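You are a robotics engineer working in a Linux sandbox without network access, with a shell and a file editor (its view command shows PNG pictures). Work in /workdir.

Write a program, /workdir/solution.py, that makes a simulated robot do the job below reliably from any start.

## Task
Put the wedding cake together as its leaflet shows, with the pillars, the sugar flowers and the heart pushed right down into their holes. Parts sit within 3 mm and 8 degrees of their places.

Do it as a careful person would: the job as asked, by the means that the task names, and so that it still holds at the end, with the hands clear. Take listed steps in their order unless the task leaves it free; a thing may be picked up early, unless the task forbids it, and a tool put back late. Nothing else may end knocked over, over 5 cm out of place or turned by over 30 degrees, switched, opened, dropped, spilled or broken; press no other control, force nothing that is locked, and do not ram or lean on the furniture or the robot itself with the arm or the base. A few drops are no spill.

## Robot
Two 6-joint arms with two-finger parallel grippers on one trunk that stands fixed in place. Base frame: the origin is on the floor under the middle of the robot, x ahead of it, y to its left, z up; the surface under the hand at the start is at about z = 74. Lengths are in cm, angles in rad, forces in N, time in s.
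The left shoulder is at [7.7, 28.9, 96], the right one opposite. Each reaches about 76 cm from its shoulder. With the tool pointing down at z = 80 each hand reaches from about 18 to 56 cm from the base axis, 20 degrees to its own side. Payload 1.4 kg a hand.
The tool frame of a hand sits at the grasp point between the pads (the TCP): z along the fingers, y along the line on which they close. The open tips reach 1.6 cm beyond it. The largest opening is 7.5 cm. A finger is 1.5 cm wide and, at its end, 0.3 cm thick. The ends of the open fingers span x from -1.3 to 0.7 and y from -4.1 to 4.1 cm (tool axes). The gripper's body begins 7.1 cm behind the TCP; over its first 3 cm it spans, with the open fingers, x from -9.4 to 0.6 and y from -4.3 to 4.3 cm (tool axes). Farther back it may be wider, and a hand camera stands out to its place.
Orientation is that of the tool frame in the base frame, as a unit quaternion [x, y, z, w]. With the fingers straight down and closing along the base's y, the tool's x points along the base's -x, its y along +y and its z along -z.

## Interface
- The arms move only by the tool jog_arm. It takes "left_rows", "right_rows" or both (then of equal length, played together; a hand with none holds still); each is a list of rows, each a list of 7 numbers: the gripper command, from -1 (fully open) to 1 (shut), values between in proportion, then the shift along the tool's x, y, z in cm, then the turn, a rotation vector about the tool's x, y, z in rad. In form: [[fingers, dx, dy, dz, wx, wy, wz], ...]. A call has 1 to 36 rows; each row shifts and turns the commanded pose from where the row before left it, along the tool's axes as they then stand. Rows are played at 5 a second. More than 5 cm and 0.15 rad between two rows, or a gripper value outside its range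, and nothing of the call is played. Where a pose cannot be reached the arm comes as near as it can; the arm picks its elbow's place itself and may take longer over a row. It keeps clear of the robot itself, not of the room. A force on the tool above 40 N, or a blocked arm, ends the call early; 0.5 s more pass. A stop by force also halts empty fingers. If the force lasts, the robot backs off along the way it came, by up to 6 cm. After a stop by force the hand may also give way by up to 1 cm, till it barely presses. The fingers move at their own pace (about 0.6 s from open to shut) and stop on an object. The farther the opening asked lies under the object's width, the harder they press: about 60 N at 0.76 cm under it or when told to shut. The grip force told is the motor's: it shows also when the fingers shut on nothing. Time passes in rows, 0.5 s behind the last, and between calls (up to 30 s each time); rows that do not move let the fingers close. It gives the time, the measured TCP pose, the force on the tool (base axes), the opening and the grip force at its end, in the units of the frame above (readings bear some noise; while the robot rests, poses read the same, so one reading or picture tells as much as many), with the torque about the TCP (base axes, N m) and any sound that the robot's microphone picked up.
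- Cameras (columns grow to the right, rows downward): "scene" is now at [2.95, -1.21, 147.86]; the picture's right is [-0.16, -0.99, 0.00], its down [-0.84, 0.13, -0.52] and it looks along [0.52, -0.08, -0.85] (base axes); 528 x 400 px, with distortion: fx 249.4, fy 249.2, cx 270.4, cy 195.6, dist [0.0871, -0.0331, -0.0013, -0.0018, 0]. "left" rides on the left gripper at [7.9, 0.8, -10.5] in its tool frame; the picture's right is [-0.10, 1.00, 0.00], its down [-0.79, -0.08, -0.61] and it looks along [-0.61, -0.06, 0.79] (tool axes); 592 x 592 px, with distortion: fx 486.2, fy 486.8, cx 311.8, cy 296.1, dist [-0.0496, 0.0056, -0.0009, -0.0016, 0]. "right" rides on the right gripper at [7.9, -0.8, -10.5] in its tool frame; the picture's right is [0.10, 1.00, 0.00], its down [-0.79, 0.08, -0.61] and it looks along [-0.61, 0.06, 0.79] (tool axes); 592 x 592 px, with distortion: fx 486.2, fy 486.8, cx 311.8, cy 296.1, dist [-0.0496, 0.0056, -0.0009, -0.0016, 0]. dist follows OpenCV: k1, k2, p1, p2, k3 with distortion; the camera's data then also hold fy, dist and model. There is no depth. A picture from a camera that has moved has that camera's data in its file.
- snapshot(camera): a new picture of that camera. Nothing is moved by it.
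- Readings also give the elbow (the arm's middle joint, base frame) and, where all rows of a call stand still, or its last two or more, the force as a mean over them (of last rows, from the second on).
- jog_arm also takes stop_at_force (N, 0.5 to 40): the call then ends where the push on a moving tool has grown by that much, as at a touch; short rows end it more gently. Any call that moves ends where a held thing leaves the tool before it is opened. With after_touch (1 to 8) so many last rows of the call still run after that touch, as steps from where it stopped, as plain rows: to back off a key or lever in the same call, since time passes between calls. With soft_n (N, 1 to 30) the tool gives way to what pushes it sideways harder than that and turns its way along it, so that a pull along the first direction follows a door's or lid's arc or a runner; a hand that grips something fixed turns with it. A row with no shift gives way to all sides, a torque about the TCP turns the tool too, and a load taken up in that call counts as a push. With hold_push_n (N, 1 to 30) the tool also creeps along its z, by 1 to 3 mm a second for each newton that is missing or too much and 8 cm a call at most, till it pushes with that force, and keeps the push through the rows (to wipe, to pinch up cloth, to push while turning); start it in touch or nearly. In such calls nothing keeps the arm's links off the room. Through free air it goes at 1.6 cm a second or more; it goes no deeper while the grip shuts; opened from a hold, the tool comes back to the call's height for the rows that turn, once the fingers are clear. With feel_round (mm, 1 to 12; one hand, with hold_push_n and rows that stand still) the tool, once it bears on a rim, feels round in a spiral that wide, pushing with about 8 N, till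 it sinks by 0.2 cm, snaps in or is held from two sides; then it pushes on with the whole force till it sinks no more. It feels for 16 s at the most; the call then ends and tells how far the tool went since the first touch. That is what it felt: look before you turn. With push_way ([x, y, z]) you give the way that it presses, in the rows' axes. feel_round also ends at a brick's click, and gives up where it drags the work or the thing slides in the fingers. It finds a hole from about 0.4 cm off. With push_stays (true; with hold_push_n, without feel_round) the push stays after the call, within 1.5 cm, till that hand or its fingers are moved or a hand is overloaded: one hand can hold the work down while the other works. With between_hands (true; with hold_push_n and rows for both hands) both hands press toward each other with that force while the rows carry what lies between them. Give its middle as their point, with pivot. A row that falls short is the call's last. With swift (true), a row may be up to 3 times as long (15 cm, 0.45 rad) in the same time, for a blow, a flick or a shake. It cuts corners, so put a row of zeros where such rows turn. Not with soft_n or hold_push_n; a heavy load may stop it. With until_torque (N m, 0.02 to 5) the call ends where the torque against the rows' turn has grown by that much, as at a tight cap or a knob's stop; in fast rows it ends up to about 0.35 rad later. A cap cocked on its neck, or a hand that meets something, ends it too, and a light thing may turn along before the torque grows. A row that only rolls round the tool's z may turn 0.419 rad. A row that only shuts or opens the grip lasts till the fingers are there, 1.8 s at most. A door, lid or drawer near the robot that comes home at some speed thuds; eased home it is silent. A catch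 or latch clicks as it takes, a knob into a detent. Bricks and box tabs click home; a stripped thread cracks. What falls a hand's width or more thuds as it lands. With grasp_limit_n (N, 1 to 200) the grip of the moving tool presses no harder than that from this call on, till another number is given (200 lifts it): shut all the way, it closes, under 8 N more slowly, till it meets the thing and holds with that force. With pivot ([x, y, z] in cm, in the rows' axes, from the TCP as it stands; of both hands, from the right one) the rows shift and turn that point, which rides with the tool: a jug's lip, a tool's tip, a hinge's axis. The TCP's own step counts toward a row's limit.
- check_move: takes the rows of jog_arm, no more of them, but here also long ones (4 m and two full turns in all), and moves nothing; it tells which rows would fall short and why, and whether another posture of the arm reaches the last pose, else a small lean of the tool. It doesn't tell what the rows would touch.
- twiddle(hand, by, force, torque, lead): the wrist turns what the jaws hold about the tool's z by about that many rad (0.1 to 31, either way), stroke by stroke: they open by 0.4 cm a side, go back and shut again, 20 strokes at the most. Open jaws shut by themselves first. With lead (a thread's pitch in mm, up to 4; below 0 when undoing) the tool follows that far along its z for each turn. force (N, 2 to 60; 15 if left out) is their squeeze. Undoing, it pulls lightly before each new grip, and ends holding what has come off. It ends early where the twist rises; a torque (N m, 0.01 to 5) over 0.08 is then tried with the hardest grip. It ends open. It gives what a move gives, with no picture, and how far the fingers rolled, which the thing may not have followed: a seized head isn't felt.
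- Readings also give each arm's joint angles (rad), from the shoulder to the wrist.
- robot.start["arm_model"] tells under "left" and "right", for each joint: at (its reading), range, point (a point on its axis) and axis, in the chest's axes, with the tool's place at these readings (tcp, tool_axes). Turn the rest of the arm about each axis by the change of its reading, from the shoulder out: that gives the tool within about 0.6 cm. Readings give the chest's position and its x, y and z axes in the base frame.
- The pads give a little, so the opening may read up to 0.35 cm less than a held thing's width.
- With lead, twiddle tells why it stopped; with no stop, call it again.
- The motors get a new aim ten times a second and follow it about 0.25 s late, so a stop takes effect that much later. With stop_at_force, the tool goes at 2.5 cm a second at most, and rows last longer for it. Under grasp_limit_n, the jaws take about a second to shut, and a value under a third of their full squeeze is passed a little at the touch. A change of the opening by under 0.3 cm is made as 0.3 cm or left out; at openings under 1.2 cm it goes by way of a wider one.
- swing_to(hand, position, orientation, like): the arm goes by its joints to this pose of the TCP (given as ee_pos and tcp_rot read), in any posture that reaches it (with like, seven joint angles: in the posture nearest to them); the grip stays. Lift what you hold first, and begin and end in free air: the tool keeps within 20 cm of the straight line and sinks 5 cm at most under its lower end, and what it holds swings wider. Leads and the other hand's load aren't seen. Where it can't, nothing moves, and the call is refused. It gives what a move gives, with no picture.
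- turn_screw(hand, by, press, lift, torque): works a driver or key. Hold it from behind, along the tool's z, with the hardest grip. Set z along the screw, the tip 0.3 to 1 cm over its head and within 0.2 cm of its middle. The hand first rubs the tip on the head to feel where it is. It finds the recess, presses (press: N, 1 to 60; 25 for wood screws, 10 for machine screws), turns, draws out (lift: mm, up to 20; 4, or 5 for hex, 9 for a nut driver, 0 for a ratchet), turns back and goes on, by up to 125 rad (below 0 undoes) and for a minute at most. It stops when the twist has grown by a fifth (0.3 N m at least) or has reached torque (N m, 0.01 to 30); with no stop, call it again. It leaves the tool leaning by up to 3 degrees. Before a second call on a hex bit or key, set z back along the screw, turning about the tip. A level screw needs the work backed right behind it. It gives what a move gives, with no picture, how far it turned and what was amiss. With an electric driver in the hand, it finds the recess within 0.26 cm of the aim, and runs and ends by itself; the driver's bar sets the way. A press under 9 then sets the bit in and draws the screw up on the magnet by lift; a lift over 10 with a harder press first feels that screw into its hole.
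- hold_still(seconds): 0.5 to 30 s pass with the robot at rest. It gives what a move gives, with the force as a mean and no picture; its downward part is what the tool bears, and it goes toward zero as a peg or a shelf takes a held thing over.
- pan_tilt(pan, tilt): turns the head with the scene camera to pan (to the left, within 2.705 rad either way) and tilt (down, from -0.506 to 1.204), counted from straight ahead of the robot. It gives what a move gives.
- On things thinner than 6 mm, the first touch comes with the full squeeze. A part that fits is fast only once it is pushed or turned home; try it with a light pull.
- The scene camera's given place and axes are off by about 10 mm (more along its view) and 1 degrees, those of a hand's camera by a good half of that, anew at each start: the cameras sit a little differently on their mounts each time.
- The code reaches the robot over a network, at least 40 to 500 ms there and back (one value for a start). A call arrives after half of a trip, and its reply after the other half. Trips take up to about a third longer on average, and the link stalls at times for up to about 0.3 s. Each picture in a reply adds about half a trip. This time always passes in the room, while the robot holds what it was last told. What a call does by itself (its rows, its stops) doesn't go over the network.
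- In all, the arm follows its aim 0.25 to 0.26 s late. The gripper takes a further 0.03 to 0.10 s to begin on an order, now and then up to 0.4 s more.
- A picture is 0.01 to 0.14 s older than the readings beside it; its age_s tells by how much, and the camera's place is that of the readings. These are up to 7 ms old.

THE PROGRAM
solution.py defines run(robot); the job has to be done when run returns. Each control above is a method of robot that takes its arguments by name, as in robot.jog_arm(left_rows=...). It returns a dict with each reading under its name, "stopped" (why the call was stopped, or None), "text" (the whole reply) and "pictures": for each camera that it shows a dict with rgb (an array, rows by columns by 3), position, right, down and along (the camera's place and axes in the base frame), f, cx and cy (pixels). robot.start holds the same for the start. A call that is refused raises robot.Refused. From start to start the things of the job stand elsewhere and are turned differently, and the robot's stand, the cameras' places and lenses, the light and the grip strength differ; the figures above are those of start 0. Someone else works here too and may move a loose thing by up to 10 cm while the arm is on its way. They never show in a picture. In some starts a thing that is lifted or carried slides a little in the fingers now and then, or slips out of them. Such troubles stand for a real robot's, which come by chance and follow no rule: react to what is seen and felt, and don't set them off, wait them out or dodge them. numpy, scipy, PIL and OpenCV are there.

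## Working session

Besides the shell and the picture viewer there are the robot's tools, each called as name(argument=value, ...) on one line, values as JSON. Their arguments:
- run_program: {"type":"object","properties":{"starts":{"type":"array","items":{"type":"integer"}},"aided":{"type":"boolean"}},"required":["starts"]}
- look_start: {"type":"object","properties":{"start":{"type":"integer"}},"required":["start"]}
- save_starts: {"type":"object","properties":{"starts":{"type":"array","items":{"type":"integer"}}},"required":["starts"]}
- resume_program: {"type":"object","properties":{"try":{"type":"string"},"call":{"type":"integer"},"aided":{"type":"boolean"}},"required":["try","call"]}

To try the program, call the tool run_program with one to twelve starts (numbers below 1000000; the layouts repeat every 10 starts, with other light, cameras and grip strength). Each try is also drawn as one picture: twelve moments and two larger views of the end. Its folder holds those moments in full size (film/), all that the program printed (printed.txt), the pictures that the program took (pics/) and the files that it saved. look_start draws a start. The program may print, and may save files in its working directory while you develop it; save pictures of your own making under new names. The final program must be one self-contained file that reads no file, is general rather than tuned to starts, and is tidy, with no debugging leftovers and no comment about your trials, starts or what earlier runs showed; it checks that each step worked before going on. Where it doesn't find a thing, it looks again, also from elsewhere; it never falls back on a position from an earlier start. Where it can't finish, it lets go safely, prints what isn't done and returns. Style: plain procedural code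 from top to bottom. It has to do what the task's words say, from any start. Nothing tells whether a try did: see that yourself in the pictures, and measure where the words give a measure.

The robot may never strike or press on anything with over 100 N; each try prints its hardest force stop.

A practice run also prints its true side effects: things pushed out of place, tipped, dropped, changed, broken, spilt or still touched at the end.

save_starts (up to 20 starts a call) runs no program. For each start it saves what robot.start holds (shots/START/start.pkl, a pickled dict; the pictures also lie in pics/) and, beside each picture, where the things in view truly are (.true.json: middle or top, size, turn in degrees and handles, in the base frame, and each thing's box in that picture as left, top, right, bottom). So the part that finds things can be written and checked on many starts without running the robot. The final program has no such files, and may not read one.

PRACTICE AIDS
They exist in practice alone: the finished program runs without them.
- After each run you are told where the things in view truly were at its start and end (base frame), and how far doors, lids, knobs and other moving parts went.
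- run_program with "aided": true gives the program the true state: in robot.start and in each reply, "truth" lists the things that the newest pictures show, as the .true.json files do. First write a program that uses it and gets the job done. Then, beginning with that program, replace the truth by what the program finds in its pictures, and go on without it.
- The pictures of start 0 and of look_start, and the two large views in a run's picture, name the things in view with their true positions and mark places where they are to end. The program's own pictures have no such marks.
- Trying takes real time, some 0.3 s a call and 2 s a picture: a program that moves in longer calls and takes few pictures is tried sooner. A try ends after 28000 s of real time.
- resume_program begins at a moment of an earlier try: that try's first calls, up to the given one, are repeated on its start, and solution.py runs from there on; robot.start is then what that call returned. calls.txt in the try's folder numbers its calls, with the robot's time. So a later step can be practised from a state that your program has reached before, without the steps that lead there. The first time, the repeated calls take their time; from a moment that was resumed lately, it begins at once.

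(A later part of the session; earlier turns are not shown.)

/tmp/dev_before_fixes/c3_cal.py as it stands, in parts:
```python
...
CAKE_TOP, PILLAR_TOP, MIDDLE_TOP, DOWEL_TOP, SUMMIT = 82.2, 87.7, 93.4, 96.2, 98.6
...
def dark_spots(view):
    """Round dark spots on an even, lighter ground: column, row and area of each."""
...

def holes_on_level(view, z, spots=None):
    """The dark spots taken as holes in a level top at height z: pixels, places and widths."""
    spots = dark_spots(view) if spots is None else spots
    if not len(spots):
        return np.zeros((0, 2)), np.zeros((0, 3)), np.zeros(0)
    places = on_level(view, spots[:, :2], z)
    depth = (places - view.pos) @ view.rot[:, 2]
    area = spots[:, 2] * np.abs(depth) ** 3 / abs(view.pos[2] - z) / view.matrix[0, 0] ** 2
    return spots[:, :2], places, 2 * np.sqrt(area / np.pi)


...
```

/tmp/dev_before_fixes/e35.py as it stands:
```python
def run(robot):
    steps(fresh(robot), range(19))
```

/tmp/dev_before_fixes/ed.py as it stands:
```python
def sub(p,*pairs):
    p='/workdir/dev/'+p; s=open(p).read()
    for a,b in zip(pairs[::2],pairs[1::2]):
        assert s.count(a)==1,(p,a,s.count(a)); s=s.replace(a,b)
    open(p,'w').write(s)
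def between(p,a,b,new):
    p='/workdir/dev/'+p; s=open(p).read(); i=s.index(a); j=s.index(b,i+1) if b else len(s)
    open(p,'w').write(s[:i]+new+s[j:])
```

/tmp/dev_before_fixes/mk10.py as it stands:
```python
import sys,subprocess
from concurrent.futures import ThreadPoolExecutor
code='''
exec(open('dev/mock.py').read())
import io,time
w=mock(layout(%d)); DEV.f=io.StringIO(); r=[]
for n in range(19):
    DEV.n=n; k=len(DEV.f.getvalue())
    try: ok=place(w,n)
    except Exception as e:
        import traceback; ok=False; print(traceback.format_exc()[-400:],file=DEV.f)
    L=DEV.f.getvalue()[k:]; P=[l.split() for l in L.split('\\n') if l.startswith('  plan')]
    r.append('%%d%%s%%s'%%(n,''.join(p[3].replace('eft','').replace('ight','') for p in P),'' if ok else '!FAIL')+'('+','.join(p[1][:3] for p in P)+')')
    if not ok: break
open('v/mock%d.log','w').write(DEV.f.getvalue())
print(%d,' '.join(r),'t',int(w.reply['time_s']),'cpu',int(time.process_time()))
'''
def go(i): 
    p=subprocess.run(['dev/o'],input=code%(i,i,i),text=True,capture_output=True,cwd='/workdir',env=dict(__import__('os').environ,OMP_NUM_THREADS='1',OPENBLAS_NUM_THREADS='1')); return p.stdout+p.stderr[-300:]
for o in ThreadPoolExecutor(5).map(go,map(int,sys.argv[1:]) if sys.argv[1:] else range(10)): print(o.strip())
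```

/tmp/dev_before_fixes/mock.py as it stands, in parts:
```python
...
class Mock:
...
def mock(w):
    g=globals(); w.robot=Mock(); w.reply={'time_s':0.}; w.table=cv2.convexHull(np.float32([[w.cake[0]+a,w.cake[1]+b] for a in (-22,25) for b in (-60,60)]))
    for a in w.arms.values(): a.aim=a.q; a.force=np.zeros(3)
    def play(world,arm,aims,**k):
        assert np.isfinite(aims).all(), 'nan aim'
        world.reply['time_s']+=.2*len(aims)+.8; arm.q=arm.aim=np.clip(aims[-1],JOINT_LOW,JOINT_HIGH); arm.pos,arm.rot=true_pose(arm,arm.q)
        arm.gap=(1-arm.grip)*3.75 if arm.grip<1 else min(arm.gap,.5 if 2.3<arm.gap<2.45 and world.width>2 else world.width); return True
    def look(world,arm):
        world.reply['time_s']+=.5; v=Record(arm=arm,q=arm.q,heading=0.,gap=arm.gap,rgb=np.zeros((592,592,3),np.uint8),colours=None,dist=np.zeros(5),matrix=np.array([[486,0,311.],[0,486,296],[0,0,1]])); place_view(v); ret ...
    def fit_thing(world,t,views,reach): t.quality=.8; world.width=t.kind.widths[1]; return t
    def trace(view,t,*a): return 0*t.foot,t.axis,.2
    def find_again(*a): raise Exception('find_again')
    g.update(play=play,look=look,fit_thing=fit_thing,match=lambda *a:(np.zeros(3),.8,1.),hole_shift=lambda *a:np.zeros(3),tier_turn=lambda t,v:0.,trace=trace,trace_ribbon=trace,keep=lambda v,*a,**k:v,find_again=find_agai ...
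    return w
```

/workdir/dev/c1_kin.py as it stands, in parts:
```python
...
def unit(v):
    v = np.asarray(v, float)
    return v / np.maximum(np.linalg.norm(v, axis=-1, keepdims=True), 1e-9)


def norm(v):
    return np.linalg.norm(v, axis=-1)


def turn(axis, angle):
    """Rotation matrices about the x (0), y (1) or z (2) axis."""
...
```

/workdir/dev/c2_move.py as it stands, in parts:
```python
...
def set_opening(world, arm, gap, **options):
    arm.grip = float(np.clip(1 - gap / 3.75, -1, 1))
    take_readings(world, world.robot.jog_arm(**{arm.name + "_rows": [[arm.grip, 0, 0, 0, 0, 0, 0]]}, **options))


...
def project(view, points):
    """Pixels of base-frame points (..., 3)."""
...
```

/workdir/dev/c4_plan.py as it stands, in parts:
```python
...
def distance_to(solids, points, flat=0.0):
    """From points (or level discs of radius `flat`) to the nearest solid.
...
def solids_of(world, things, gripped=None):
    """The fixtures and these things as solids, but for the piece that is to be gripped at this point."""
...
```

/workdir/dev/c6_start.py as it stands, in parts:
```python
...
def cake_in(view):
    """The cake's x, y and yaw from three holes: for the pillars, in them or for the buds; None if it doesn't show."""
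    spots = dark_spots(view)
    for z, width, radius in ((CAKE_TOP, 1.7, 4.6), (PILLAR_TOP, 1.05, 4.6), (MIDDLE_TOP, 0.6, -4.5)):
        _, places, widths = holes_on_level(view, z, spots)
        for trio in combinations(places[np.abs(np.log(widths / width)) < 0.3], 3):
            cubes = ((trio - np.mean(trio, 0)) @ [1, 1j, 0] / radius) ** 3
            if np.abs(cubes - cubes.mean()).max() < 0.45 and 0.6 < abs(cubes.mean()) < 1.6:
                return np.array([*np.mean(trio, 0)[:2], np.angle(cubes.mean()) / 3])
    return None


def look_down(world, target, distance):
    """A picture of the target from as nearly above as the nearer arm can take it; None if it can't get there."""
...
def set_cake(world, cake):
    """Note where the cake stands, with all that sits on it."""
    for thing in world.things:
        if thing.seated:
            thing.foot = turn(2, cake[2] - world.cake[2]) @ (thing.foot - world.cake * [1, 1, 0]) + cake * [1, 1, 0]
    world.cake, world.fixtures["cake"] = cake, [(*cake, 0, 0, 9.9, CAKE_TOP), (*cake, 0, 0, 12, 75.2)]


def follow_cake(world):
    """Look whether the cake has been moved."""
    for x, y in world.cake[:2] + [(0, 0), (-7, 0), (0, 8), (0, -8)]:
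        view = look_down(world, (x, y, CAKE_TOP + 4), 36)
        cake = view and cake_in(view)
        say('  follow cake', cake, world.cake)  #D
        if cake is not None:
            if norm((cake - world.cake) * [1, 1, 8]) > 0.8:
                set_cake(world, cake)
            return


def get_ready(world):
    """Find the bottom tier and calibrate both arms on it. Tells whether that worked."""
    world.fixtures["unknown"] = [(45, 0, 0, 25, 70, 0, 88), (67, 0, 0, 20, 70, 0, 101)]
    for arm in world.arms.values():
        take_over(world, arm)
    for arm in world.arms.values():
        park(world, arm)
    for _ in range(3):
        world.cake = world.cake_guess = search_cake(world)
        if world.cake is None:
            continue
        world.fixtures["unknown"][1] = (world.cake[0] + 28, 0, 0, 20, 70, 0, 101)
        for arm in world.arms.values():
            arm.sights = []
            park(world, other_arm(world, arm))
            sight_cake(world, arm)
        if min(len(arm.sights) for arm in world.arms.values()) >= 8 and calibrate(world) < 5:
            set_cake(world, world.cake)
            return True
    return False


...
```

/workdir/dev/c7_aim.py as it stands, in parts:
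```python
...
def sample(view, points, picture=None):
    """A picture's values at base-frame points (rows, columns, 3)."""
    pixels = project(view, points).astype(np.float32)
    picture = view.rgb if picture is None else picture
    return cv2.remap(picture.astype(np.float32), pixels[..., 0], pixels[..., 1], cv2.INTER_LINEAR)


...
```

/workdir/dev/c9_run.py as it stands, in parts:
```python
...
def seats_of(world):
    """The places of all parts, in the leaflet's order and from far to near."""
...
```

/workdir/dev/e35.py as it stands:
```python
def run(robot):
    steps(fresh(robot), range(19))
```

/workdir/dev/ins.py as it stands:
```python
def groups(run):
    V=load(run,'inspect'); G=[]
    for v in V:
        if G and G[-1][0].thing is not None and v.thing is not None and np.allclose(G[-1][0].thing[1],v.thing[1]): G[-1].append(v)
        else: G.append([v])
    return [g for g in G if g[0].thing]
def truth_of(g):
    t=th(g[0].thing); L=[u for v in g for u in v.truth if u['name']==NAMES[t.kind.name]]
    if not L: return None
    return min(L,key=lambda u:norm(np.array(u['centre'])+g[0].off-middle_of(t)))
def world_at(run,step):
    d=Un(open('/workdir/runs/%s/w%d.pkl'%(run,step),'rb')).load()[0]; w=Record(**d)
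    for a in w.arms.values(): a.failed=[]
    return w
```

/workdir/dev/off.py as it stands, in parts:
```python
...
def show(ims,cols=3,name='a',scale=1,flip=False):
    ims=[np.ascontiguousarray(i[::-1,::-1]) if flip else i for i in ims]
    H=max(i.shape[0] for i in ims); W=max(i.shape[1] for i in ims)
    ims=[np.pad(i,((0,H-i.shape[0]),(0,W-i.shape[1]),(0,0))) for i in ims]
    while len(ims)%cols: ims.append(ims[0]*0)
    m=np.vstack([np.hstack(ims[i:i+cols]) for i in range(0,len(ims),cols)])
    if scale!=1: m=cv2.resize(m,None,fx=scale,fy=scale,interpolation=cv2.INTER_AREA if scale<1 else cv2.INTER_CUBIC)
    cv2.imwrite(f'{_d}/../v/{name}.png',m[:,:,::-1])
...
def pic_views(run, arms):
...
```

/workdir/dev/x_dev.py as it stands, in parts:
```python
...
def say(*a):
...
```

```bash
cd /workdir; python3 - <<'E'
exec(open('/workdir/dev/ed.py').read())
between('c6_start.py','def follow_cake','def get_ready','''def open_holes(world):
    """The holes that show from above in the cake as it is now, each with its width."""
    solids = solids_of(world, [thing for thing in world.things if thing.seated])
    holes = {(*mark, seat.width) for seat in seats_of(world) for mark in seat.marks}
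    return np.array([hole for hole in sorted(holes) if abs(distance_to(solids, np.array(hole[:3]))) < 0.2])


def cake_move(view, cake, holes):
    """The shift and turn of the cake that best put these holes on dark round spots, and how dark those are."""
    span = 0.08 * np.arange(-250, 251)
    x, y = np.meshgrid(span, span, indexing="ij")
    darkness = {}
    for z, width in {tuple(hole[2:]) for hole in holes}:
        logs = np.log(sample(view, np.stack([cake[0] + x, cake[1] + y, z + 0 * x], -1)).mean(2) + 10)
        radius, quarter = (a[232:-232, 232:-232] for a in (np.hypot(x, y) / width, 2 * (x > 0) + (y > 0)))
        parts = [radius < 0.4] + [(np.abs(radius - 0.68) < 0.12) & (quarter == i) for i in range(4)]
        inside, *around = (cv2.filter2D(logs, -1, np.float32(part / part.sum())) for part in parts)
        darkness[z, width] = cv2.GaussianBlur(np.clip(np.min(around, 0) - inside, 0, 0.8), (0, 0), 1.5)
    turns = np.arange(-0.6, 0.61, 0.02)
    scores = np.zeros((len(turns), 281, 281))
    for score, angle in zip(scores, turns):
        corners = 110 + np.rint((holes[:, :2] - cake[:2]) @ turn(2, -angle)[:2, :2] / 0.08).astype(int)
        for (row, column), hole in zip(corners, holes):
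            score += darkness[tuple(hole[2:])][row:row + 281, column:column + 281] / len(holes)
    scores -= 0.01 * np.hypot(x, y)[110:391, 110:391] + 0.1 * np.abs(turns)[:, None, None]
    best = np.unravel_index(scores.argmax(), scores.shape)
    return np.array([span[110 + best[1]], span[110 + best[2]], turns[best[0]]]), scores[best]


def follow_cake(world):
    """Look whether the cake has been moved."""
    holes = open_holes(world)
    for x, y in world.cake[:2] + [(0, 0), (-7, 0), (0, 8), (0, -8)]:
        view = look_down(world, (x, y, holes[:, 2].mean()), 30)
        move, darkness = cake_move(view, world.cake, holes) if view else (None, 0)
        say('  follow cake', move, float(darkness), len(holes))  #D
        if darkness > 0.25:
            if norm(move * [1, 1, 8]) > 0.6:
                set_cake(world, world.cake + move)
            return


''')
sub('c6_start.py','''    """The cake's x, y and yaw from three holes: for the pillars, in them or for the buds; None if it doesn't show."""
    spots = dark_spots(view)
    for z, width, radius in ((CAKE_TOP, 1.7, 4.6), (PILLAR_TOP, 1.05, 4.6), (MIDDLE_TOP, 0.6, -4.5)):
        _, places, widths = holes_on_level(view, z, spots)
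        for trio in combinations(places[np.abs(np.log(widths / width)) < 0.3], 3):
            cubes = ((trio - np.mean(trio, 0)) @ [1, 1j, 0] / radius) ** 3
            if np.abs(cubes - cubes.mean()).max() < 0.45 and 0.6 < abs(cubes.mean()) < 1.6:
                return np.array([*np.mean(trio, 0)[:2], np.angle(cubes.mean()) / 3])
''','''    """The bottom tier's x, y and yaw from its three holes for the pillars; None if it doesn't show."""
    _, places, widths = holes_on_level(view, CAKE_TOP)
    for trio in combinations(places[np.abs(np.log(widths / 1.7)) < 0.3], 3):
        cubes = ((trio - np.mean(trio, 0)) @ [1, 1j, 0] / 4.6) ** 3
        if np.abs(cubes - cubes.mean()).max() < 0.45 and 0.6 < abs(cubes.mean()) < 1.6:
            return np.array([*np.mean(trio, 0)[:2], np.angle(cubes.mean()) / 3])
''')
sub('c3_cal.py','def holes_on_level(view, z, spots=None):','def holes_on_level(view, z):','    spots = dark_spots(view) if spots is None else spots\n','    spots = dark_spots(view)\n')
E
grep -n "holes_on_level" dev/c*.py | cut -c1-140
dev/o <<'E'
exec(open('/workdir/dev/ins.py').read())
import time
for s,n in ((46,13),(46,14),(48,9),(48,0),(41,11),(49,13)):
    run='045_start%d'%s; w=world_at(run,n); H=open_holes(w)
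    calls={int(l.split()[2]):int(l.split()[4]) for l in open('/workdir/runs/%s/log.txt'%run) if 'CHECKPOINT' in l}
    V=[v for v in pic_views(run,w.arms) if calls[n]<int(v.file.split('/')[-1].split('_')[0])<calls.get(n+1,9999)]
    c=np.array([*w.cake[:2],H[:,2].mean()]); V=[v for v in V if np.abs(project(v,c)-296).max()<170 and 24<norm(c-v.pos)<48 and unit(c-v.pos)[2]<-.7][:7]
    t0=time.time(); print(s,n,len(H),[(np.round(m,2).tolist(),round(d,2)) for m,d in (cake_move(v,w.cake+[3,-4,.1],np.hstack([(H[:,:3]-w.cake*[1,1,0])@turn(2,.1).T+w.cake*[1,1,0]+[3,-4,0],H[:,3:]])) for v in V)],'%.1f'%((time.time()-t0)/max(len(V),1)))
E
```

```text
dev/c3_cal.py:40:def holes_on_level(view, z):
dev/c3_cal.py:53:    pixels, places, seen_widths = holes_on_level(view, holes[0, 2])
dev/c6_start.py:7:    _, places, widths = holes_on_level(view, CAKE_TOP)
dev/c7_aim.py:71:        _, places, widths = holes_on_level(local, BUD_HOLES[0, 2])
46 13 3 [([-3.04, 4.16, -0.1], np.float64(0.44)), ([-3.04, 4.08, -0.1], np.float64(0.51))] 0.1
46 14 3 [] 0.0
48 9 7 [([-2.72, 4.0, -0.1], np.float64(0.53)), ([-2.8, 4.16, -0.1], np.float64(0.32)), ([-2.8, 3.92, -0.1], np.float64(0.35))] 0.2
48 0 10 [([1.92, 3.44, -0.1], np.float64(0.5))] 0.2
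41 11 5 [([-2.88, 4.08, -0.08], np.float64(0.52)), ([-2.88, 4.08, -0.08], np.float64(0.36))] 0.2
49 13 3 [([-4.56, 3.84, -0.12], np.float64(0.25)), ([-3.04, 4.24, -0.1], np.float64(0.36))] 0.1
```

```bash
cd /workdir; python3 - <<'E'
exec(open('/workdir/dev/ed.py').read())
sub('c6_start.py','darkness > 0.25','darkness > 0.28')
sub('mock.py','    g.update(play=play,','''    def set_opening(world,arm,gap,**k): arm.grip=float(np.clip(1-gap/3.75,-1,1)); arm.squeeze=6.; play(world,arm,[arm.q])
    g.update(set_opening=set_opening,tier_shift=lambda *a:np.zeros(3),play=play,''')
E
time python3 dev/mk10.py; grep -c "back off" v/mock?.log | tr '\n' ' '
```

```text
0 0r1l(3.9,3.8) 1l(3.3) 2l(4.2) 3l(4.0) 4r(3.4) 5l(3.6) 6r(3.6) 7r(3.1) 8r(3.6) 9r1l(5.0,3.7) 10r1r(4.5,3.5) 11r1l(3.5,3.5) 12l1l(3.3,3.6) 13l(3.8) 14l(4.0) 15l(2.8) 16r(2.8) 17r(3.5) 18r(4.0) t 1457 cpu 59
1 0r1l(2.8,4.0) 1l(4.2) 2l(4.3) 3l(4.3) 4l(3.8) 5l(3.7) 6r(3.7) 7l(3.9) 8r(3.8) 9l(2.4) 10r1r(3.6,3.4) 11r2sr(2.8,3.4) 12r2sl(3.3,3.7) 13l(3.9) 14l(4.3) 15l(3.3) 16r(2.8) 17l(3.5) 18r(3.9) t 1391 cpu 60
2 0r(4.3) 1l(4.0) 2l(4.3) 3l(4.1) 4r(3.8) 5l(3.8) 6r(3.7) 7l(3.9) 8r(3.9) 9r(3.9) 10r(3.7) 11r1r(5.1,3.8) 12r1l(4.3,3.7) 13l(3.9) 14l(4.2) 15l(3.2) 16r(3.1) 17r(3.6) 18r(4.2) t 1293 cpu 54
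3 0r(2.4) 1l(3.9) 2l(4.3) 3l(4.1) 4r(3.7) 5l(3.7) 6l(3.5) 7l(3.9) 8r(3.9) 9r(3.9) 10r(3.5) 11r(3.4) 12r1l(3.9,3.5) 13l(3.9) 14r(4.2) 15l(3.2) 16r(3.3) 17r(3.0) 18r(4.2) t 1242 cpu 43
4 0r(2.9) 1l(3.3) 2l(4.2) 3l(4.0) 4l(3.1) 5l(3.6) 6l(3.3) 7l(3.5) 8r(3.5) 9r(2.3) 10r1r(4.2,3.4) 11r1r(4.1,3.7) 12r1r(3.1,3.4) 13l(3.7) 14r(4.0) 15l1l(5.1,2.7) 16r(2.2) 17r1l(4.0,3.4) 18r1r(5.1,2.2) t 1469 cpu 54
5 0r1r(4.3,3.8) 1r(4.1) 2l(4.3) 3l(4.2) 4l(3.6) 5l(3.0) 6l1r(3.7,3.7) 7r(3.9) 8r(3.6) 9r(2.6) 10r1r(5.1,3.3) 11r1l(5.1,3.4) 12r1l(4.2,3.5) 13l(3.9) 14r(4.3) 15r(3.0) 16r(3.5) 17r(3.5) 18l(3.9) t 1468 cpu 72
6 0r(3.4) 1l(4.2) 2l(4.3) 3l(4.3) 4l(3.6) 5l(3.7) 6l(3.5) 7l(3.9) 8r(3.5) 9l(3.7) 10r(3.4) 11r(2.3) 12r1l(5.0,3.6) 13l(3.9) 14l(4.3) 15l(3.1) 16r(3.1) 17r(3.6) 18r(3.8) t 1233 cpu 43
7 0r(4.3) 1l(3.4) 2l(4.1) 3l(3.8) 4r(3.6) 5r(3.7) 6l(3.2) 7r(3.8) 8r(3.9) 9r(3.9) 10r(3.9) 11r(3.8) 12r1r(3.5,3.8) 13l(3.7) 14r(4.3) 15l(2.8) 16r(3.1) 17r(3.7) 18r(4.1) t 1236 cpu 42
8 0r1l(4.7,4.2) 1l(4.1) 2l(4.3) 3l(4.2) 4r(3.6) 5l(3.7) 6l(3.5) 7r(3.7) 8r(3.9) 9r(3.9) 10r(3.8) 11r(3.6) 12r(3.0) 13l(3.9) 14l(4.3) 15l(3.3) 16r(3.3) 17r(3.7) 18r(4.1) t 1257 cpu 44
9 0r(4.3) 1l(4.1) 2l(4.3) 3l(4.1) 4r(3.6) 5l(3.7) 6l(3.6) 7l(3.9) 8r(3.9) 9r(3.9) 10r(3.8) 11r(3.8) 12r1l(3.6,3.8) 13l(3.9) 14l(4.2) 15l(3.1) 16r(3.2) 17r1r(4.4,3.3) 18r(4.1) t 1302 cpu 54
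v/mock0.log:4 v/mock1.log:3 v/mock2.log:4 v/mock3.log:4 v/mock4.log:4 v/mock5.log:3 v/mock6.log:3 v/mock7.log:5 v/mock8.log:5 v/mock9.log:5 
real	4m30.172s
user	8m26.458s
sys	0m24.011s
```

```bash
cd /workdir; ./mk dev/e35.py; df -h /workdir | tail -1
```

```text
/dev/vda        252G  6.6G   75G   9% /
```

run_program(starts=[60,61,62,63,64,65,66,67,68,69], aided=true)

```text
start 60: the program ran to its end; ended at 2837 s after 1265 calls; force stops 0; side effects: none; picture: runs/052_start60/film.png
truly, at the start (base frame, cm): bottom cake tier middle [53.3, -3.4, 78.1], turned -90.0 degrees; middle cake tier middle [59.9, 18.2, 78.7], turned -178.0 degrees; top cake tier middle [45.4, 23.3, 76.6], turned -170.0 degrees; cake pillar middle [42.8, 34.1, 80.7], turned -94.0 degrees; pillar collar middle [38.7, 12.3, 74.8], turned 71.0 degrees; cake pillar middle [48.8, 33.7, 80.7], turned -94.0 degrees; pillar collar middle [37.6, 23.2, 74.8], turned 8.0 degrees; cake pillar middle [54.8, 33.3, 80.7], turned -94.0 degrees; pillar collar middle [32.5, 21.8, 74.8], turned -141.0 degrees; sugar rose middle [46.5, -48.7, 76.1], turned 143.0 degrees; sugar rose middle [57.9, -33.7, 76.1], turned 170.0 degrees; sugar rose middle [38.6, -54.9, 76.2], turned -23.0 degrees; sugar rose middle [35.1, 2.2, 76.2], turned -28.0 degrees; sugar rose middle [55.8, -38.5, 75.0], turned -112.0 degrees; sugar rose middle [47.3, -56.7, 76.2], turned -161.0 degrees; sugar rosebud middle [33.5, -33.8, 76.0], turned 93.0 degrees
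truly, at the end (base frame, cm): bottom cake tier middle [53.3, -3.4, 78.1], turned -90.0 degrees; middle cake tier middle [53.4, -3.5, 91.5], turned 149.0 degrees; top cake tier middle [53.5, -3.4, 95.9], turned 170.0 degrees; cake pillar middle [51.1, 0.5, 81.4], turned -137.0 degrees; pillar collar middle [51.1, 0.6, 83.0], turned -10.0 degrees; pillar collar middle [58.0, -3.5, 83.0], turned -180.0 degrees; sugar rose middle [53.4, 4.6, 82.0], turned -89.0 degrees; sugar rose middle [46.3, -7.5, 82.0], turned -88.0 degrees; sugar rose middle [46.4, 0.6, 82.0], turned 174.0 degrees; sugar rosebud middle [48.8, -3.3, 92.9], turned 74.0 degrees; sugar rosebud middle [55.7, 0.4, 92.9], turned 48.0 degrees; heart topper middle [53.5, -3.4, 99.7], turned -91.0 degrees; flower holder middle [44.0, -32.5, 75.6], turned -90.0 degrees

start 61: the program ran to its end; ended at 2700 s after 1373 calls; force stops 0; side effects: none; picture: runs/052_start61/film.png
truly, at the start (base frame, cm): bottom cake tier middle [45.5, 5.0, 78.1], turned -90.0 degrees; middle cake tier middle [47.9, 28.4, 78.7], turned -82.0 degrees; top cake tier middle [41.3, 53.0, 76.6], turned 126.0 degrees; cake pillar middle [39.5, 41.5, 80.7], turned -90.0 degrees; pillar collar middle [26.9, 19.5, 74.8], turned -71.0 degrees; cake pillar middle [45.5, 41.5, 80.7], turned -90.0 degrees; pillar collar middle [28.1, 29.5, 74.8], turned -43.0 degrees; cake pillar middle [51.5, 41.5, 80.7], turned -90.0 degrees; pillar collar middle [50.3, 52.8, 74.8], turned 134.0 degrees; sugar rose middle [28.6, 6.7, 76.2], turned -82.0 degrees; sugar rose middle [32.1, -9.5, 75.0], turned 161.0 degrees; sugar rose middle [31.2, -41.6, 76.2], turned 49.0 degrees; sugar rose middle [51.6, -28.2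, 76.0], turned -44.0 degrees; sugar rose middle [34.6, -37.6, 76.2], turned 50.0 degrees; sugar rose middle [49.6, -25.5, 76.1], turned 111.0 degrees; sugar rosebud middle [27.8, -14.9, 76.1], turned 177.0 degrees
truly, at the end (base frame, cm): bottom cake tier middle [45.5, 4.9, 78.1], turned -90.0 degrees; middle cake tier middle [45.5, 4.8, 91.5], turned -90.0 degrees; top cake tier middle [45.5, 4.9, 95.9], turned 65.0 degrees; pillar collar middle [43.2, 8.9, 83.0], turned -57.0 degrees; cake pillar middle [43.2, 8.8, 81.4], turned -147.0 degrees; pillar collar middle [50.1, 4.9, 83.0], turned 66.0 degrees; sugar rose middle [45.4, 12.9, 82.0], turned 165.0 degrees; sugar rose middle [52.5, 0.8, 82.0], turned 31.0 degrees; sugar rose middle [38.4, 8.9, 82.0], turned -45.0 degrees; sugar rose middle [38.5, 0.9, 82.0], turned -94.0 degrees; sugar rosebud middle [47.9, 0.9, 92.9], turned -164.0 degrees; sugar rosebud middle [47.8, 8.6, 92.9], turned -23.0 degrees; sugar rosebud middle [41.0, 4.9, 92.9], turned 38.0 degrees; heart topper middle [45.5, 4.9, 99.7], turned -90.0 degrees; flower holder middle [39.1, -22.6, 75.6], turned -90.0 degrees

start 62: the program ran to its end; ended at 1939 s after 1042 calls; force stops 0; side effects: none; picture: runs/052_start62/film.png
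truly, at the start (base frame, cm): bottom cake tier middle [45.5, -5.0, 78.1], turned -90.0 degrees; middle cake tier middle [54.3, 17.5, 78.7], turned -75.0 degrees; top cake tier middle [39.0, 44.4, 76.6], turned -39.0 degrees; cake pillar middle [44.7, 33.6, 80.7], turned -94.0 degrees; pillar collar middle [28.5, 3.5, 74.8], turned -63.0 degrees; cake pillar middle [50.7, 33.1, 80.7], turned -94.0 degrees; pillar collar middle [27.7, -13.3, 74.8], turned -153.0 degrees; cake pillar middle [56.7, 32.7, 80.7], turned -94.0 degrees; pillar collar middle [37.6, 23.7, 74.8], turned -106.0 degrees; sugar rose middle [28.5, -42.4, 76.2], turned -42.0 degrees; sugar rose middle [51.3, -49.3, 76.2], turned 26.0 degrees; sugar rose middle [29.4, -50.6, 76.1], turned -25.0 degrees; sugar rose middle [26.7, -19.2, 76.2], turned -113.0 degrees; sugar rose middle [43.6, -55.1, 75.3], turned -152.0 degrees; sugar rose middle [43.8, -49.7, 76.2], turned 21.0 degrees; sugar rosebud middle [27.0, -37.7, 76.0], turned 91.0 degrees
truly, at the end (base frame, cm): bottom cake tier middle [45.5, -5.0, 78.1], turned -90.0 degrees; middle cake tier middle [45.6, -5.0, 91.5], turned -90.0 degrees; top cake tier middle [45.7, -5.0, 95.9], turned -114.0 degrees; cake pillar middle [43.2, -1.1, 81.4], turned -148.0 degrees; pillar collar middle [43.3, -1.1, 83.0], turned -136.0 degrees; sugar rose middle [38.6, -0.9, 82.0], turned 174.0 degrees; sugar rosebud middle [47.9, -8.9, 92.9], turned -99.0 degrees; sugar rosebud middle [41.0, -5.0, 92.9], turned -165.0 degrees; sugar rosebud middle [47.8, -1.0, 92.9], turned -99.0 degrees; heart topper middle [45.7, -4.9, 99.7], turned -92.0 degrees; flower holder middle [39.2, -32.6, 75.6], turned -89.0 degrees; leaflet middle [63.2, -39.5, 87.3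], turned -90.0 degrees

start 63: the program ran to its end; ended at 2861 s after 1658 calls; force stops 0; side effects: cake heart on the floor; cake mid broken; cake top broken; picture: runs/052_start63/film.png
truly, at the start (base frame, cm): bottom cake tier middle [45.5, -5.0, 78.1], turned -90.0 degrees; middle cake tier middle [50.0, 17.9, 78.7], turned -71.0 degrees; top cake tier middle [31.9, 24.1, 76.6], turned -147.0 degrees; cake pillar middle [37.3, 36.9, 80.7], turned -97.0 degrees; pillar collar middle [62.3, 21.3, 74.8], turned -114.0 degrees; cake pillar middle [43.2, 36.2, 80.7], turned -97.0 degrees; pillar collar middle [32.2, 10.3, 74.8], turned 9.0 degrees; cake pillar middle [49.2, 35.6, 80.7], turned -97.0 degrees; pillar collar middle [29.9, 35.9, 74.8], turned 8.0 degrees; sugar rose middle [49.6, -43.0, 76.2], turned 149.0 degrees; sugar rose middle [50.2, -24.1, 76.2], turned -104.0 degrees; sugar rose middle [28.6, -50.0, 75.0], turned -96.0 degrees; sugar rose middle [27.5, 4.6, 76.2], turned -7.0 degrees; sugar rose middle [32.9, -42.2, 76.1], turned 58.0 degrees; sugar rose middle [43.8, -28.0, 77.0], turned -90.0 degrees; sugar rosebud middle [28.7, -4.0, 76.1], turned -23.0 degrees
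truly, at the end (base frame, cm): bottom cake tier middle [45.6, -5.0, 78.1], turned -91.0 degrees; middle cake tier middle [45.8, -4.5, 91.6], turned -90.0 degrees; top cake tier middle [40.9, 9.0, 76.0], turned 150.0 degrees; cake pillar middle [43.3, -0.9, 81.4], turned -148.0 degrees; pillar collar middle [43.1, -9.0, 83.0], turned 178.0 degrees; cake pillar middle [43.2, -9.0, 81.5], turned -147.0 degrees; pillar collar middle [43.3, -1.0, 83.0], turned -83.0 degrees; sugar rose middle [45.6, 3.1, 82.0], turned 148.0 degrees; sugar rose middle [52.5, -9.1, 82.0], turned -84.0 degrees; sugar rose middle [38.6, -0.9, 82.0], turned -131.0 degrees; sugar rose middle [52.6, -1.0, 82.0], turned 23.0 degrees; sugar rose middle [38.5, -9.0, 82.0], turned 4.0 degrees; sugar rose middle [45.5, -13.1, 82.0], turned -117.0 degrees; sugar rosebud middle [41.3, -4.4, 93.0], turned -158.0 degrees; sugar rosebud middle [48.2, -8.3, 93.0], turned 40.0 degrees; large sugar rose middle [45.6, -5.0, 82.4], turned -92.0 degrees

start 64: the program ran to its end; ended at 3984 s after 2186 calls; force stops 1, the hardest at 40 N; side effects: none; picture: runs/052_start64/film.png
truly, at the start (base frame, cm): bottom cake tier middle [57.5, 0.8, 78.1], turned -92.0 degrees; middle cake tier middle [58.5, 23.3, 78.7], turned 86.0 degrees; top cake tier middle [39.7, 8.3, 76.6], turned 87.0 degrees; cake pillar middle [53.8, 39.8, 80.7], turned -81.0 degrees; pillar collar middle [43.5, 27.7, 74.8], turned 80.0 degrees; cake pillar middle [59.7, 40.8, 80.7], turned -81.0 degrees; pillar collar middle [43.4, 17.0, 74.8], turned -31.0 degrees; pillar collar middle [40.6, 46.2, 74.8], turned -97.0 degrees; sugar rose middle [38.5, -9.4, 76.2], turned -4.0 degrees; sugar rose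 middle [41.3, -44.7, 76.1], turned 131.0 degrees; sugar rose middle [59.5, -37.9, 76.2], turned 172.0 degrees; sugar rose middle [61.8, -32.2, 76.3], turned 133.0 degrees; sugar rose middle [49.7, -47.4, 76.2], turned 116.0 degrees; sugar rose middle [36.4, -24.5, 75.3], turned 99.0 degrees; sugar rosebud middle [37.7, -30.8, 76.0], turned 24.0 degrees; sugar rosebud middle [37.0, -15.1, 76.0], turned 82.0 degrees
truly, at the end (base frame, cm): pillar holder middle [59.7, 40.7, 75.7], turned -81.0 degrees; flower holder middle [49.0, -27.5, 75.6], turned -90.0 degrees

start 65: the program ran to its end; ended at 2818 s after 1507 calls; force stops 0; side effects: none; picture: runs/052_start65/film.png
truly, at the start (base frame, cm): bottom cake tier middle [40.5, -5.0, 78.1], turned -90.0 degrees; middle cake tier middle [58.8, 17.4, 78.7], turned -6.0 degrees; top cake tier middle [30.5, 12.9, 76.6], turned 71.0 degrees; cake pillar middle [27.2, 23.9, 80.7], turned -90.0 degrees; pillar collar middle [22.7, 8.2, 74.8], turned -106.0 degrees; cake pillar middle [33.2, 23.9, 80.7], turned -90.0 degrees; pillar collar middle [30.2, 44.8, 74.8], turned 12.0 degrees; cake pillar middle [39.2, 23.8, 80.7], turned -90.0 degrees; pillar collar middle [46.1, 39.4, 74.8], turned -31.0 degrees; sugar rose middle [23.5, -22.2, 76.2], turned 71.0 degrees; sugar rose middle [21.0, -45.2, 76.2], turned 115.0 degrees; sugar rose middle [25.1, -36.7, 77.0], turned 132.0 degrees; sugar rose middle [39.1, -57.3, 75.3], turned 33.0 degrees; sugar rose middle [34.0, -35.1, 77.0], turned 150.0 degrees; sugar rose middle [44.7, -37.7, 76.2], turned -124.0 degrees; sugar rosebud middle [31.9, -13.7, 75.4], turned 132.0 degrees
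truly, at the end (base frame, cm): bottom cake tier middle [40.6, -5.0, 78.1], turned -90.0 degrees; middle cake tier middle [40.5, -5.0, 91.5], turned -90.0 degrees; top cake tier middle [40.5, -5.0, 95.9], turned 43.0 degrees; pillar collar middle [38.3, -9.0, 83.0], turned -12.0 degrees; cake pillar middle [38.3, -9.0, 81.4], turned -120.0 degrees; cake pillar middle [38.3, -1.0, 81.4], turned -124.0 degrees; pillar collar middle [38.3, -1.0, 83.0], turned -81.0 degrees; sugar rose middle [40.6, 3.1, 82.0], turned -49.0 degrees; sugar rose middle [40.6, -13.1, 82.0], turned 7.0 degrees; sugar rose middle [33.6, -0.9, 82.0], turned 0.0 degrees; sugar rose middle [33.6, -9.0, 82.0], turned 165.0 degrees; sugar rosebud middle [42.8, -9.0, 92.9], turned 143.0 degrees; sugar rosebud middle [35.9, -5.0, 92.9], turned 124.0 degrees; sugar rosebud middle [42.8, -1.0, 92.9], turned -70.0 degrees; large sugar rose middle [40.6, -5.0, 82.4], turned -23.0 degrees; heart topper middle [40.5, -5.0, 99.7], turned -91.0 degrees

start 66: the program ran to its end; ended at 2934 s after 1663 calls; force stops 0; side effects: cake mid broken; cake top broken; picture: runs/052_start66/film.png
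truly, at the start (base frame, cm): bottom cake tier middle [49.3, 6.1, 78.1], turned -90.0 degrees; middle cake tier middle [63.0, 28.4, 78.7], turned -179.0 degrees; top cake tier middle [49.8, 24.4, 76.6], turned 62.0 degrees; cake pillar middle [36.1, 37.4, 80.7], turned -88.0 degrees; pillar collar middle [31.5, 29.7, 74.8], turned -158.0 degrees; cake pillar middle [42.1, 37.7, 80.7], turned -88.0 degrees; pillar collar middle [37.5, 24.1, 74.8], turned 128.0 degrees; cake pillar middle [48.1, 37.9, 80.7], turned -88.0 degrees; pillar collar middle [30.2, 13.3, 74.8], turned -157.0 degrees; sugar rose middle [32.3, 6.9, 76.2], turned 127.0 degrees; sugar rose middle [48.2, -36.0, 75.3], turned -177.0 degrees; sugar rose middle [27.6, -26.1, 76.2], turned 63.0 degrees; sugar rose middle [45.5, -10.3, 76.2], turned -50.0 degrees; sugar rose middle [28.0, -14.4, 76.2], turned -105.0 degrees; sugar rose middle [49.7, -29.3, 75.0], turned -101.0 degrees; sugar rosebud middle [31.4, -0.1, 76.1], turned 132.0 degrees
truly, at the end (base frame, cm): sugar rosebud middle [41.5, -41.6, 76.0], turned -66.0 degrees; sugar rosebud middle [46.9, -42.4, 76.0], turned -18.0 degrees; flower holder middle [39.0, -22.5, 75.6], turned -90.0 degrees
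truly, parts that move: marble island fourth drawer slides from 0 (shut) to 352 (open) mm: 0 at the start, 0 to 0 on the way, 0 at the end

start 67: the program ran to its end; ended at 2548 s after 1351 calls; force stops 0; side effects: none; picture: runs/052_start67/film.png
truly, at the start (base frame, cm): bottom cake tier middle [50.5, -10.0, 78.1], turned -90.0 degrees; middle cake tier middle [62.8, 11.8, 78.7], turned -82.0 degrees; top cake tier middle [40.9, 16.7, 76.6], turned 132.0 degrees; cake pillar middle [55.4, 30.8, 80.7], turned -107.0 degrees; pillar collar middle [34.4, -11.3, 74.8], turned -151.0 degrees; pillar collar middle [47.0, 27.5, 74.8], turned -179.0 degrees; pillar collar middle [31.9, 18.3, 74.8], turned -123.0 degrees; sugar rose middle [54.5, -51.9, 76.2], turned -64.0 degrees; sugar rose middle [50.3, -25.3, 75.3], turned 56.0 degrees; sugar rose middle [32.5, -40.5, 76.2], turned 63.0 degrees; sugar rose middle [55.0, -25.1, 76.2], turned -8.0 degrees; sugar rose middle [30.7, -47.3, 76.2], turned -67.0 degrees; sugar rose middle [54.8, -37.5, 76.2], turned 79.0 degrees; sugar rosebud middle [35.4, -52.5, 76.1], turned 131.0 degrees; sugar rosebud middle [33.0, -23.2, 76.0], turned 155.0 degrees; large sugar rose middle [34.0, -17.4, 76.6], turned 102.0 degrees
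truly, at the end (base frame, cm): bottom cake tier middle [50.7, -10.4, 78.1], turned -88.0 degrees; middle cake tier middle [50.8, -10.4, 91.6], turned -89.0 degrees; top cake tier middle [50.9, -10.3, 95.9], turned 108.0 degrees; cake pillar middle [48.3, -6.5, 81.4], turned -100.0 degrees; pillar collar middle [48.3, -6.5, 83.0], turned 73.0 degrees; sugar rose middle [43.5, -6.6, 82.0], turned 107.0 degrees; sugar rosebud middle [53.2, -14.2, 93.0], turned -108.0 degrees; sugar rosebud middle [46.2, -10.4, 93.0], turned 162.0 degrees; sugar rosebud middle [52.9, -6.5, 92.9], turned 138.0 degrees; heart topper middle [50.9, -10.3, 99.7], turned -88.0 degrees; flower holder middle [44.1, -37.7, 75.6], turned -90.0 degrees

start 68: the program ran to its end; ended at 2096 s after 1052 calls; force stops 0; side effects: none; picture: runs/052_start68/film.png
truly, at the start (base frame, cm): bottom cake tier middle [45.5, 0.0, 78.1], turned -90.0 degrees; middle cake tier middle [60.3, 20.8, 78.7], turned 1.0 degrees; top cake tier middle [36.4, 37.5, 76.6], turned -75.0 degrees; cake pillar middle [48.1, 41.0, 80.7], turned -106.0 degrees; pillar collar middle [29.3, 13.7, 74.8], turned -113.0 degrees; cake pillar middle [53.8, 39.4, 80.7], turned -106.0 degrees; pillar collar middle [38.2, 27.0, 74.8], turned 25.0 degrees; cake pillar middle [59.6, 37.7, 80.7], turned -106.0 degrees; pillar collar middle [28.3, 29.6, 74.8], turned -126.0 degrees; sugar rose middle [39.1, -19.7, 77.0], turned 34.0 degrees; sugar rose middle [50.6, -19.4, 76.2], turned 98.0 degrees; sugar rose middle [26.8, -36.4, 76.2], turned 91.0 degrees; sugar rose middle [32.6, -46.6, 76.2], turned -152.0 degrees; sugar rose middle [39.4, -44.8, 76.2], turned 169.0 degrees; sugar rose middle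 [28.3, -31.0, 76.2], turned -180.0 degrees; sugar rosebud middle [49.8, -35.4, 76.0], turned -69.0 degrees
truly, at the end (base frame, cm): bottom cake tier middle [45.5, 0.0, 78.1], turned -90.0 degrees; middle cake tier middle [45.6, 0.0, 91.5], turned 30.0 degrees; top cake tier middle [45.7, 0.0, 95.9], turned -123.0 degrees; cake pillar middle [43.2, 4.0, 81.4], turned -170.0 degrees; pillar collar middle [43.2, 4.0, 83.0], turned -6.0 degrees; sugar rose middle [38.5, -4.0, 82.0], turned 39.0 degrees; sugar rose middle [45.5, 8.1, 82.0], turned 152.0 degrees; sugar rose middle [38.5, 4.1, 82.0], turned 163.0 degrees; sugar rosebud middle [41.0, 0.1, 92.9], turned -49.0 degrees; sugar rosebud middle [48.0, 4.0, 92.9], turned 90.0 degrees; sugar rosebud middle [47.9, -4.0, 92.9], turned -75.0 degrees; heart topper middle [45.7, 0.0, 99.7], turned -91.0 degrees; flower holder middle [39.0, -27.5, 75.6], turned -90.0 degrees

start 69: the program ran to its end; ended at 3618 s after 1570 calls; force stops 0; side effects: none; picture: runs/052_start69/film.png
truly, at the start (base frame, cm): bottom cake tier middle [45.5, 0.0, 78.1], turned -90.0 degrees; middle cake tier middle [48.5, 21.1, 78.7], turned 86.0 degrees; top cake tier middle [46.5, 46.3, 76.6], turned -103.0 degrees; cake pillar middle [40.9, 37.2, 80.7], turned -96.0 degrees; pillar collar middle [28.3, 43.3, 74.8], turned 23.0 degrees; cake pillar middle [46.8, 36.6, 80.7], turned -96.0 degrees; pillar collar middle [29.3, 17.8, 74.8], turned -54.0 degrees; cake pillar middle [52.8, 36.0, 80.7], turned -96.0 degrees; pillar collar middle [35.6, 16.6, 74.8], turned -68.0 degrees; sugar rose middle [27.6, -10.5, 76.2], turned -29.0 degrees; sugar rose middle [25.3, -28.1, 76.2], turned -44.0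 degrees; sugar rose middle [50.9, -31.7, 75.3], turned 120.0 degrees; sugar rose middle [43.0, -15.3, 76.2], turned -2.0 degrees; sugar rose middle [32.1, -44.8, 76.2], turned 162.0 degrees; sugar rose middle [50.2, -23.6, 76.2], turned 1.0 degrees; sugar rosebud middle [27.7, -1.8, 76.1], turned 39.0 degrees
truly, at the end (base frame, cm): bottom cake tier middle [45.6, 0.0, 78.1], turned -90.0 degrees; middle cake tier middle [45.6, 0.0, 91.5], turned 30.0 degrees; pillar collar middle [43.3, -4.0, 83.0], turned -79.0 degrees; cake pillar middle [43.3, -4.0, 81.4], turned -146.0 degrees; cake pillar middle [43.3, 4.0, 81.4], turned -148.0 degrees; pillar collar middle [43.2, 3.9, 83.0], turned -81.0 degrees; sugar rose middle [38.6, -4.1, 82.0], turned 80.0 degrees; sugar rose middle [45.6, -8.1, 82.0], turned -52.0 degrees; sugar rose middle [38.6, 4.0, 82.0], turned -95.0 degrees; sugar rose middle [52.6, -4.0, 82.0], turned 21.0 degrees; sugar rosebud middle [48.0, -3.9, 93.0], turned 34.0 degrees; large sugar rose middle [45.6, 0.0, 82.4], turned -176.0 degrees; heart topper middle [48.7, -13.4, 74.5], turned 60.0 degrees; flower holder middle [39.0, -27.5, 75.6], turned -90.0 degrees; leaflet middle [63.1, -34.5, 87.3], turned -90.0 degrees
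```

```bash
cd /workdir; dev/sm 052; for d in runs/052_*; do echo -n "${d: -2} "; grep -h '^  pinch' $d/log.txt | cut -c8-100 | tr '\n' ';'; echo; done
```

```text
052_start60  0:igLig+ 6:ig-+ 8:igLig+ 9:iigLig+ 10:igLig+ 11:igLig+ 12:igigigigLig+ 14:iig+ 15:ig!-+ 19: | last 19 call 1263 t 2824.20 cpu 154.37
052_start61  0:igLig+ 8:ig------PLFig-+ 10:iiigLig+ 11:igLigLig+ 12:iFigLig+ 13:ig!PFig+ 19: | last 19 call 1371 t 2688.90 cpu 174.11
052_start62  5:igiFig+ 10:igLig+ 11:igLiig+ 12:igLig+ 19: | last 19 call 1040 t 1928.10 cpu 137.99
052_start63  1:ig---+ 12:igLig+ 13:ig-+ 14:ig+! 16:iFig+ 17:iigLiiiiiigLig+ 18:ig+!BPFiFiFiFiFiFiFiFiFiFiF=FAIL | last 18 call 1249 t 2156.50 cpu 154.50
052_start64  0:iiFig+ 4:ig-+ 9:igPLFig+ 10:iigLig+ 12:igLiigLiig+ 13:ig-------PLFi!g-!-PFiFFiFFFFiFFiFF=FAIL | last 13 call 955 t 1824.90 cpu 109.75
052_start65  0:igLig+ 6:i!!!!!!ig+ 10:igLig+ 11:igLiFigLig+ 12:igLig+ 13:ig-+ 16:i!giFiiigLiFigigLigLig+ 17:igLig+ 18:ig------+ 19: | last 19 call 1505 t 2809.60 cpu 227.17
052_start66  6:ig-+ 8:iig---+ 9:iiiig-+ 10:ig-+ 11:igigig-+ 12:iiigLig+ 13:ig-+ 14:ig-PFiFiFiFiFiFiFiFiFiFiF=FAIL | last 14 call 1218 t 2110.90 cpu 145.49
052_start67  1:iiig+ 3:Fiig+ 12:iigLig+ 13:ig-------PLFig+ 19: | last 19 call 1349 t 2537.00 cpu 166.77
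052_start68  7:iig+ 9:ig!!!!-+ 11:iFig+ 12:igLiig+ 15:ig-+ 19: | last 19 call 1050 t 2084.70 cpu 132.37
052_start69  6:iiFig+ 11:iiigLigLig+ 12:igLig+ 15:ig----!---PLFiFig+ 16:iFigLig+ 17:igLig--PLFig+ 18:ig+!BgPFiiiiiiiiii=FAIL | last 18 call 1409 t 3177.80 cpu 202.01
60  0.97/3.3 1.01/4.5 1.01/4.6 1.01/4.5 1.01/4.2 1.01/4.4 1.01/4.7; 1.13/2.4 0.90/2.8 0.94/5.8 0.94/5.5 0.94/5.8 0.94/6.0 0.94/6.3;
61  1.16/4.0 1.13/2.9 1.00/17.9 0.97/5.9 0.97/6.4 0.97/6.4 0.97/6.3; 1.03/3.4 1.03/3.9 1.03/3.7 1.03/3.4 1.03/4.0 1.03/4.1 1.03/3.9; 1.13/5.7 1.08/3.2 1.08/2.7 0.97/23.4 0.89/18.0; 1.13/3.2 0.97/17.6 0.92/5.1 0.95/5.8 0.95/6.4 0.95/6.2 0.95/5.7;
62  0.99/4.4 0.99/4.9 1.01/5.1 1.01/5.2 1.01/5.6 1.01/5.2 1.01/5.0; 1.17/3.6 1.09/22.7 0.96/3.5 0.99/5.4 0.99/5.7 0.99/5.1 0.99/5.6;
63  1.15/5.8 1.10/2.8 1.09/2.9 1.08/2.5 0.92/18.2 0.88/16.9; 0.90/27.7 0.82/23.5; 0.94/16.9 0.89/4.0 0.90/5.3 0.90/5.3 0.90/5.1 0.90/5.1 0.90/4.7;
64  1.07/3.8 1.06/4.2 1.07/4.3 1.07/3.6 1.06/4.1 1.06/3.3 1.07/3.3; 1.17/4.9 1.14/3.8 1.12/2.9 1.05/20.7 0.93/4.3 0.97/6.1 0.97/6.4; 1.08/1.8 1.08/2.2 1.08/2.1 1.08/2.6 1.08/2.2 1.08/2.4 1.08/2.8; 1.17/4.2 1.14/2.6 1.01/18.0 0.96/4.6 0.99/6.5 0.99/6.2 0.99/5.8;
65  1.15/2.7 0.91/24.1 0.96/5.5 0.96/6.4 0.96/6.3 0.96/6.3 0.96/6.3;
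66  0.88/30.5; 0.88/17.8; 0.91/20.9 0.75/5.0 0.81/7.4 0.81/7.8 0.81/7.7 0.81/7.6 0.81/7.6;
67  1.16/5.9 1.10/3.5 1.08/2.7 0.94/20.7 0.90/6.2 0.92/8.2 0.92/7.4; 0.98/17.7 0.96/4.7 0.96/5.1 0.96/4.8 0.96/5.0 0.96/5.2 0.96/5.9;
68  1.03/3.2 1.03/3.5 1.03/3.4 1.03/3.4 1.03/3.2 1.03/3.3 1.03/3.1; 1.18/3.2 1.03/18.0 0.99/3.7 0.99/4.3 0.99/4.4 0.99/4.4 0.99/3.9; 0.99/3.6 1.03/4.5 1.03/4.5 1.03/4.3 1.03/4.4 1.03/4.0 1.03/3.9; 1.18/3.9 1.10/23.2 0.95/4.3 0.99/5.3 0.99/5.8 0.99/5.3 0.99/5.4;
69  1.16/5.3 1.12/2.7 1.08/1.5 0.88/18.2; 1.12/2.9 0.92/4.2 0.92/5.5 0.92/5.4 0.92/5.3 0.92/5.6 0.92/5.6;
```

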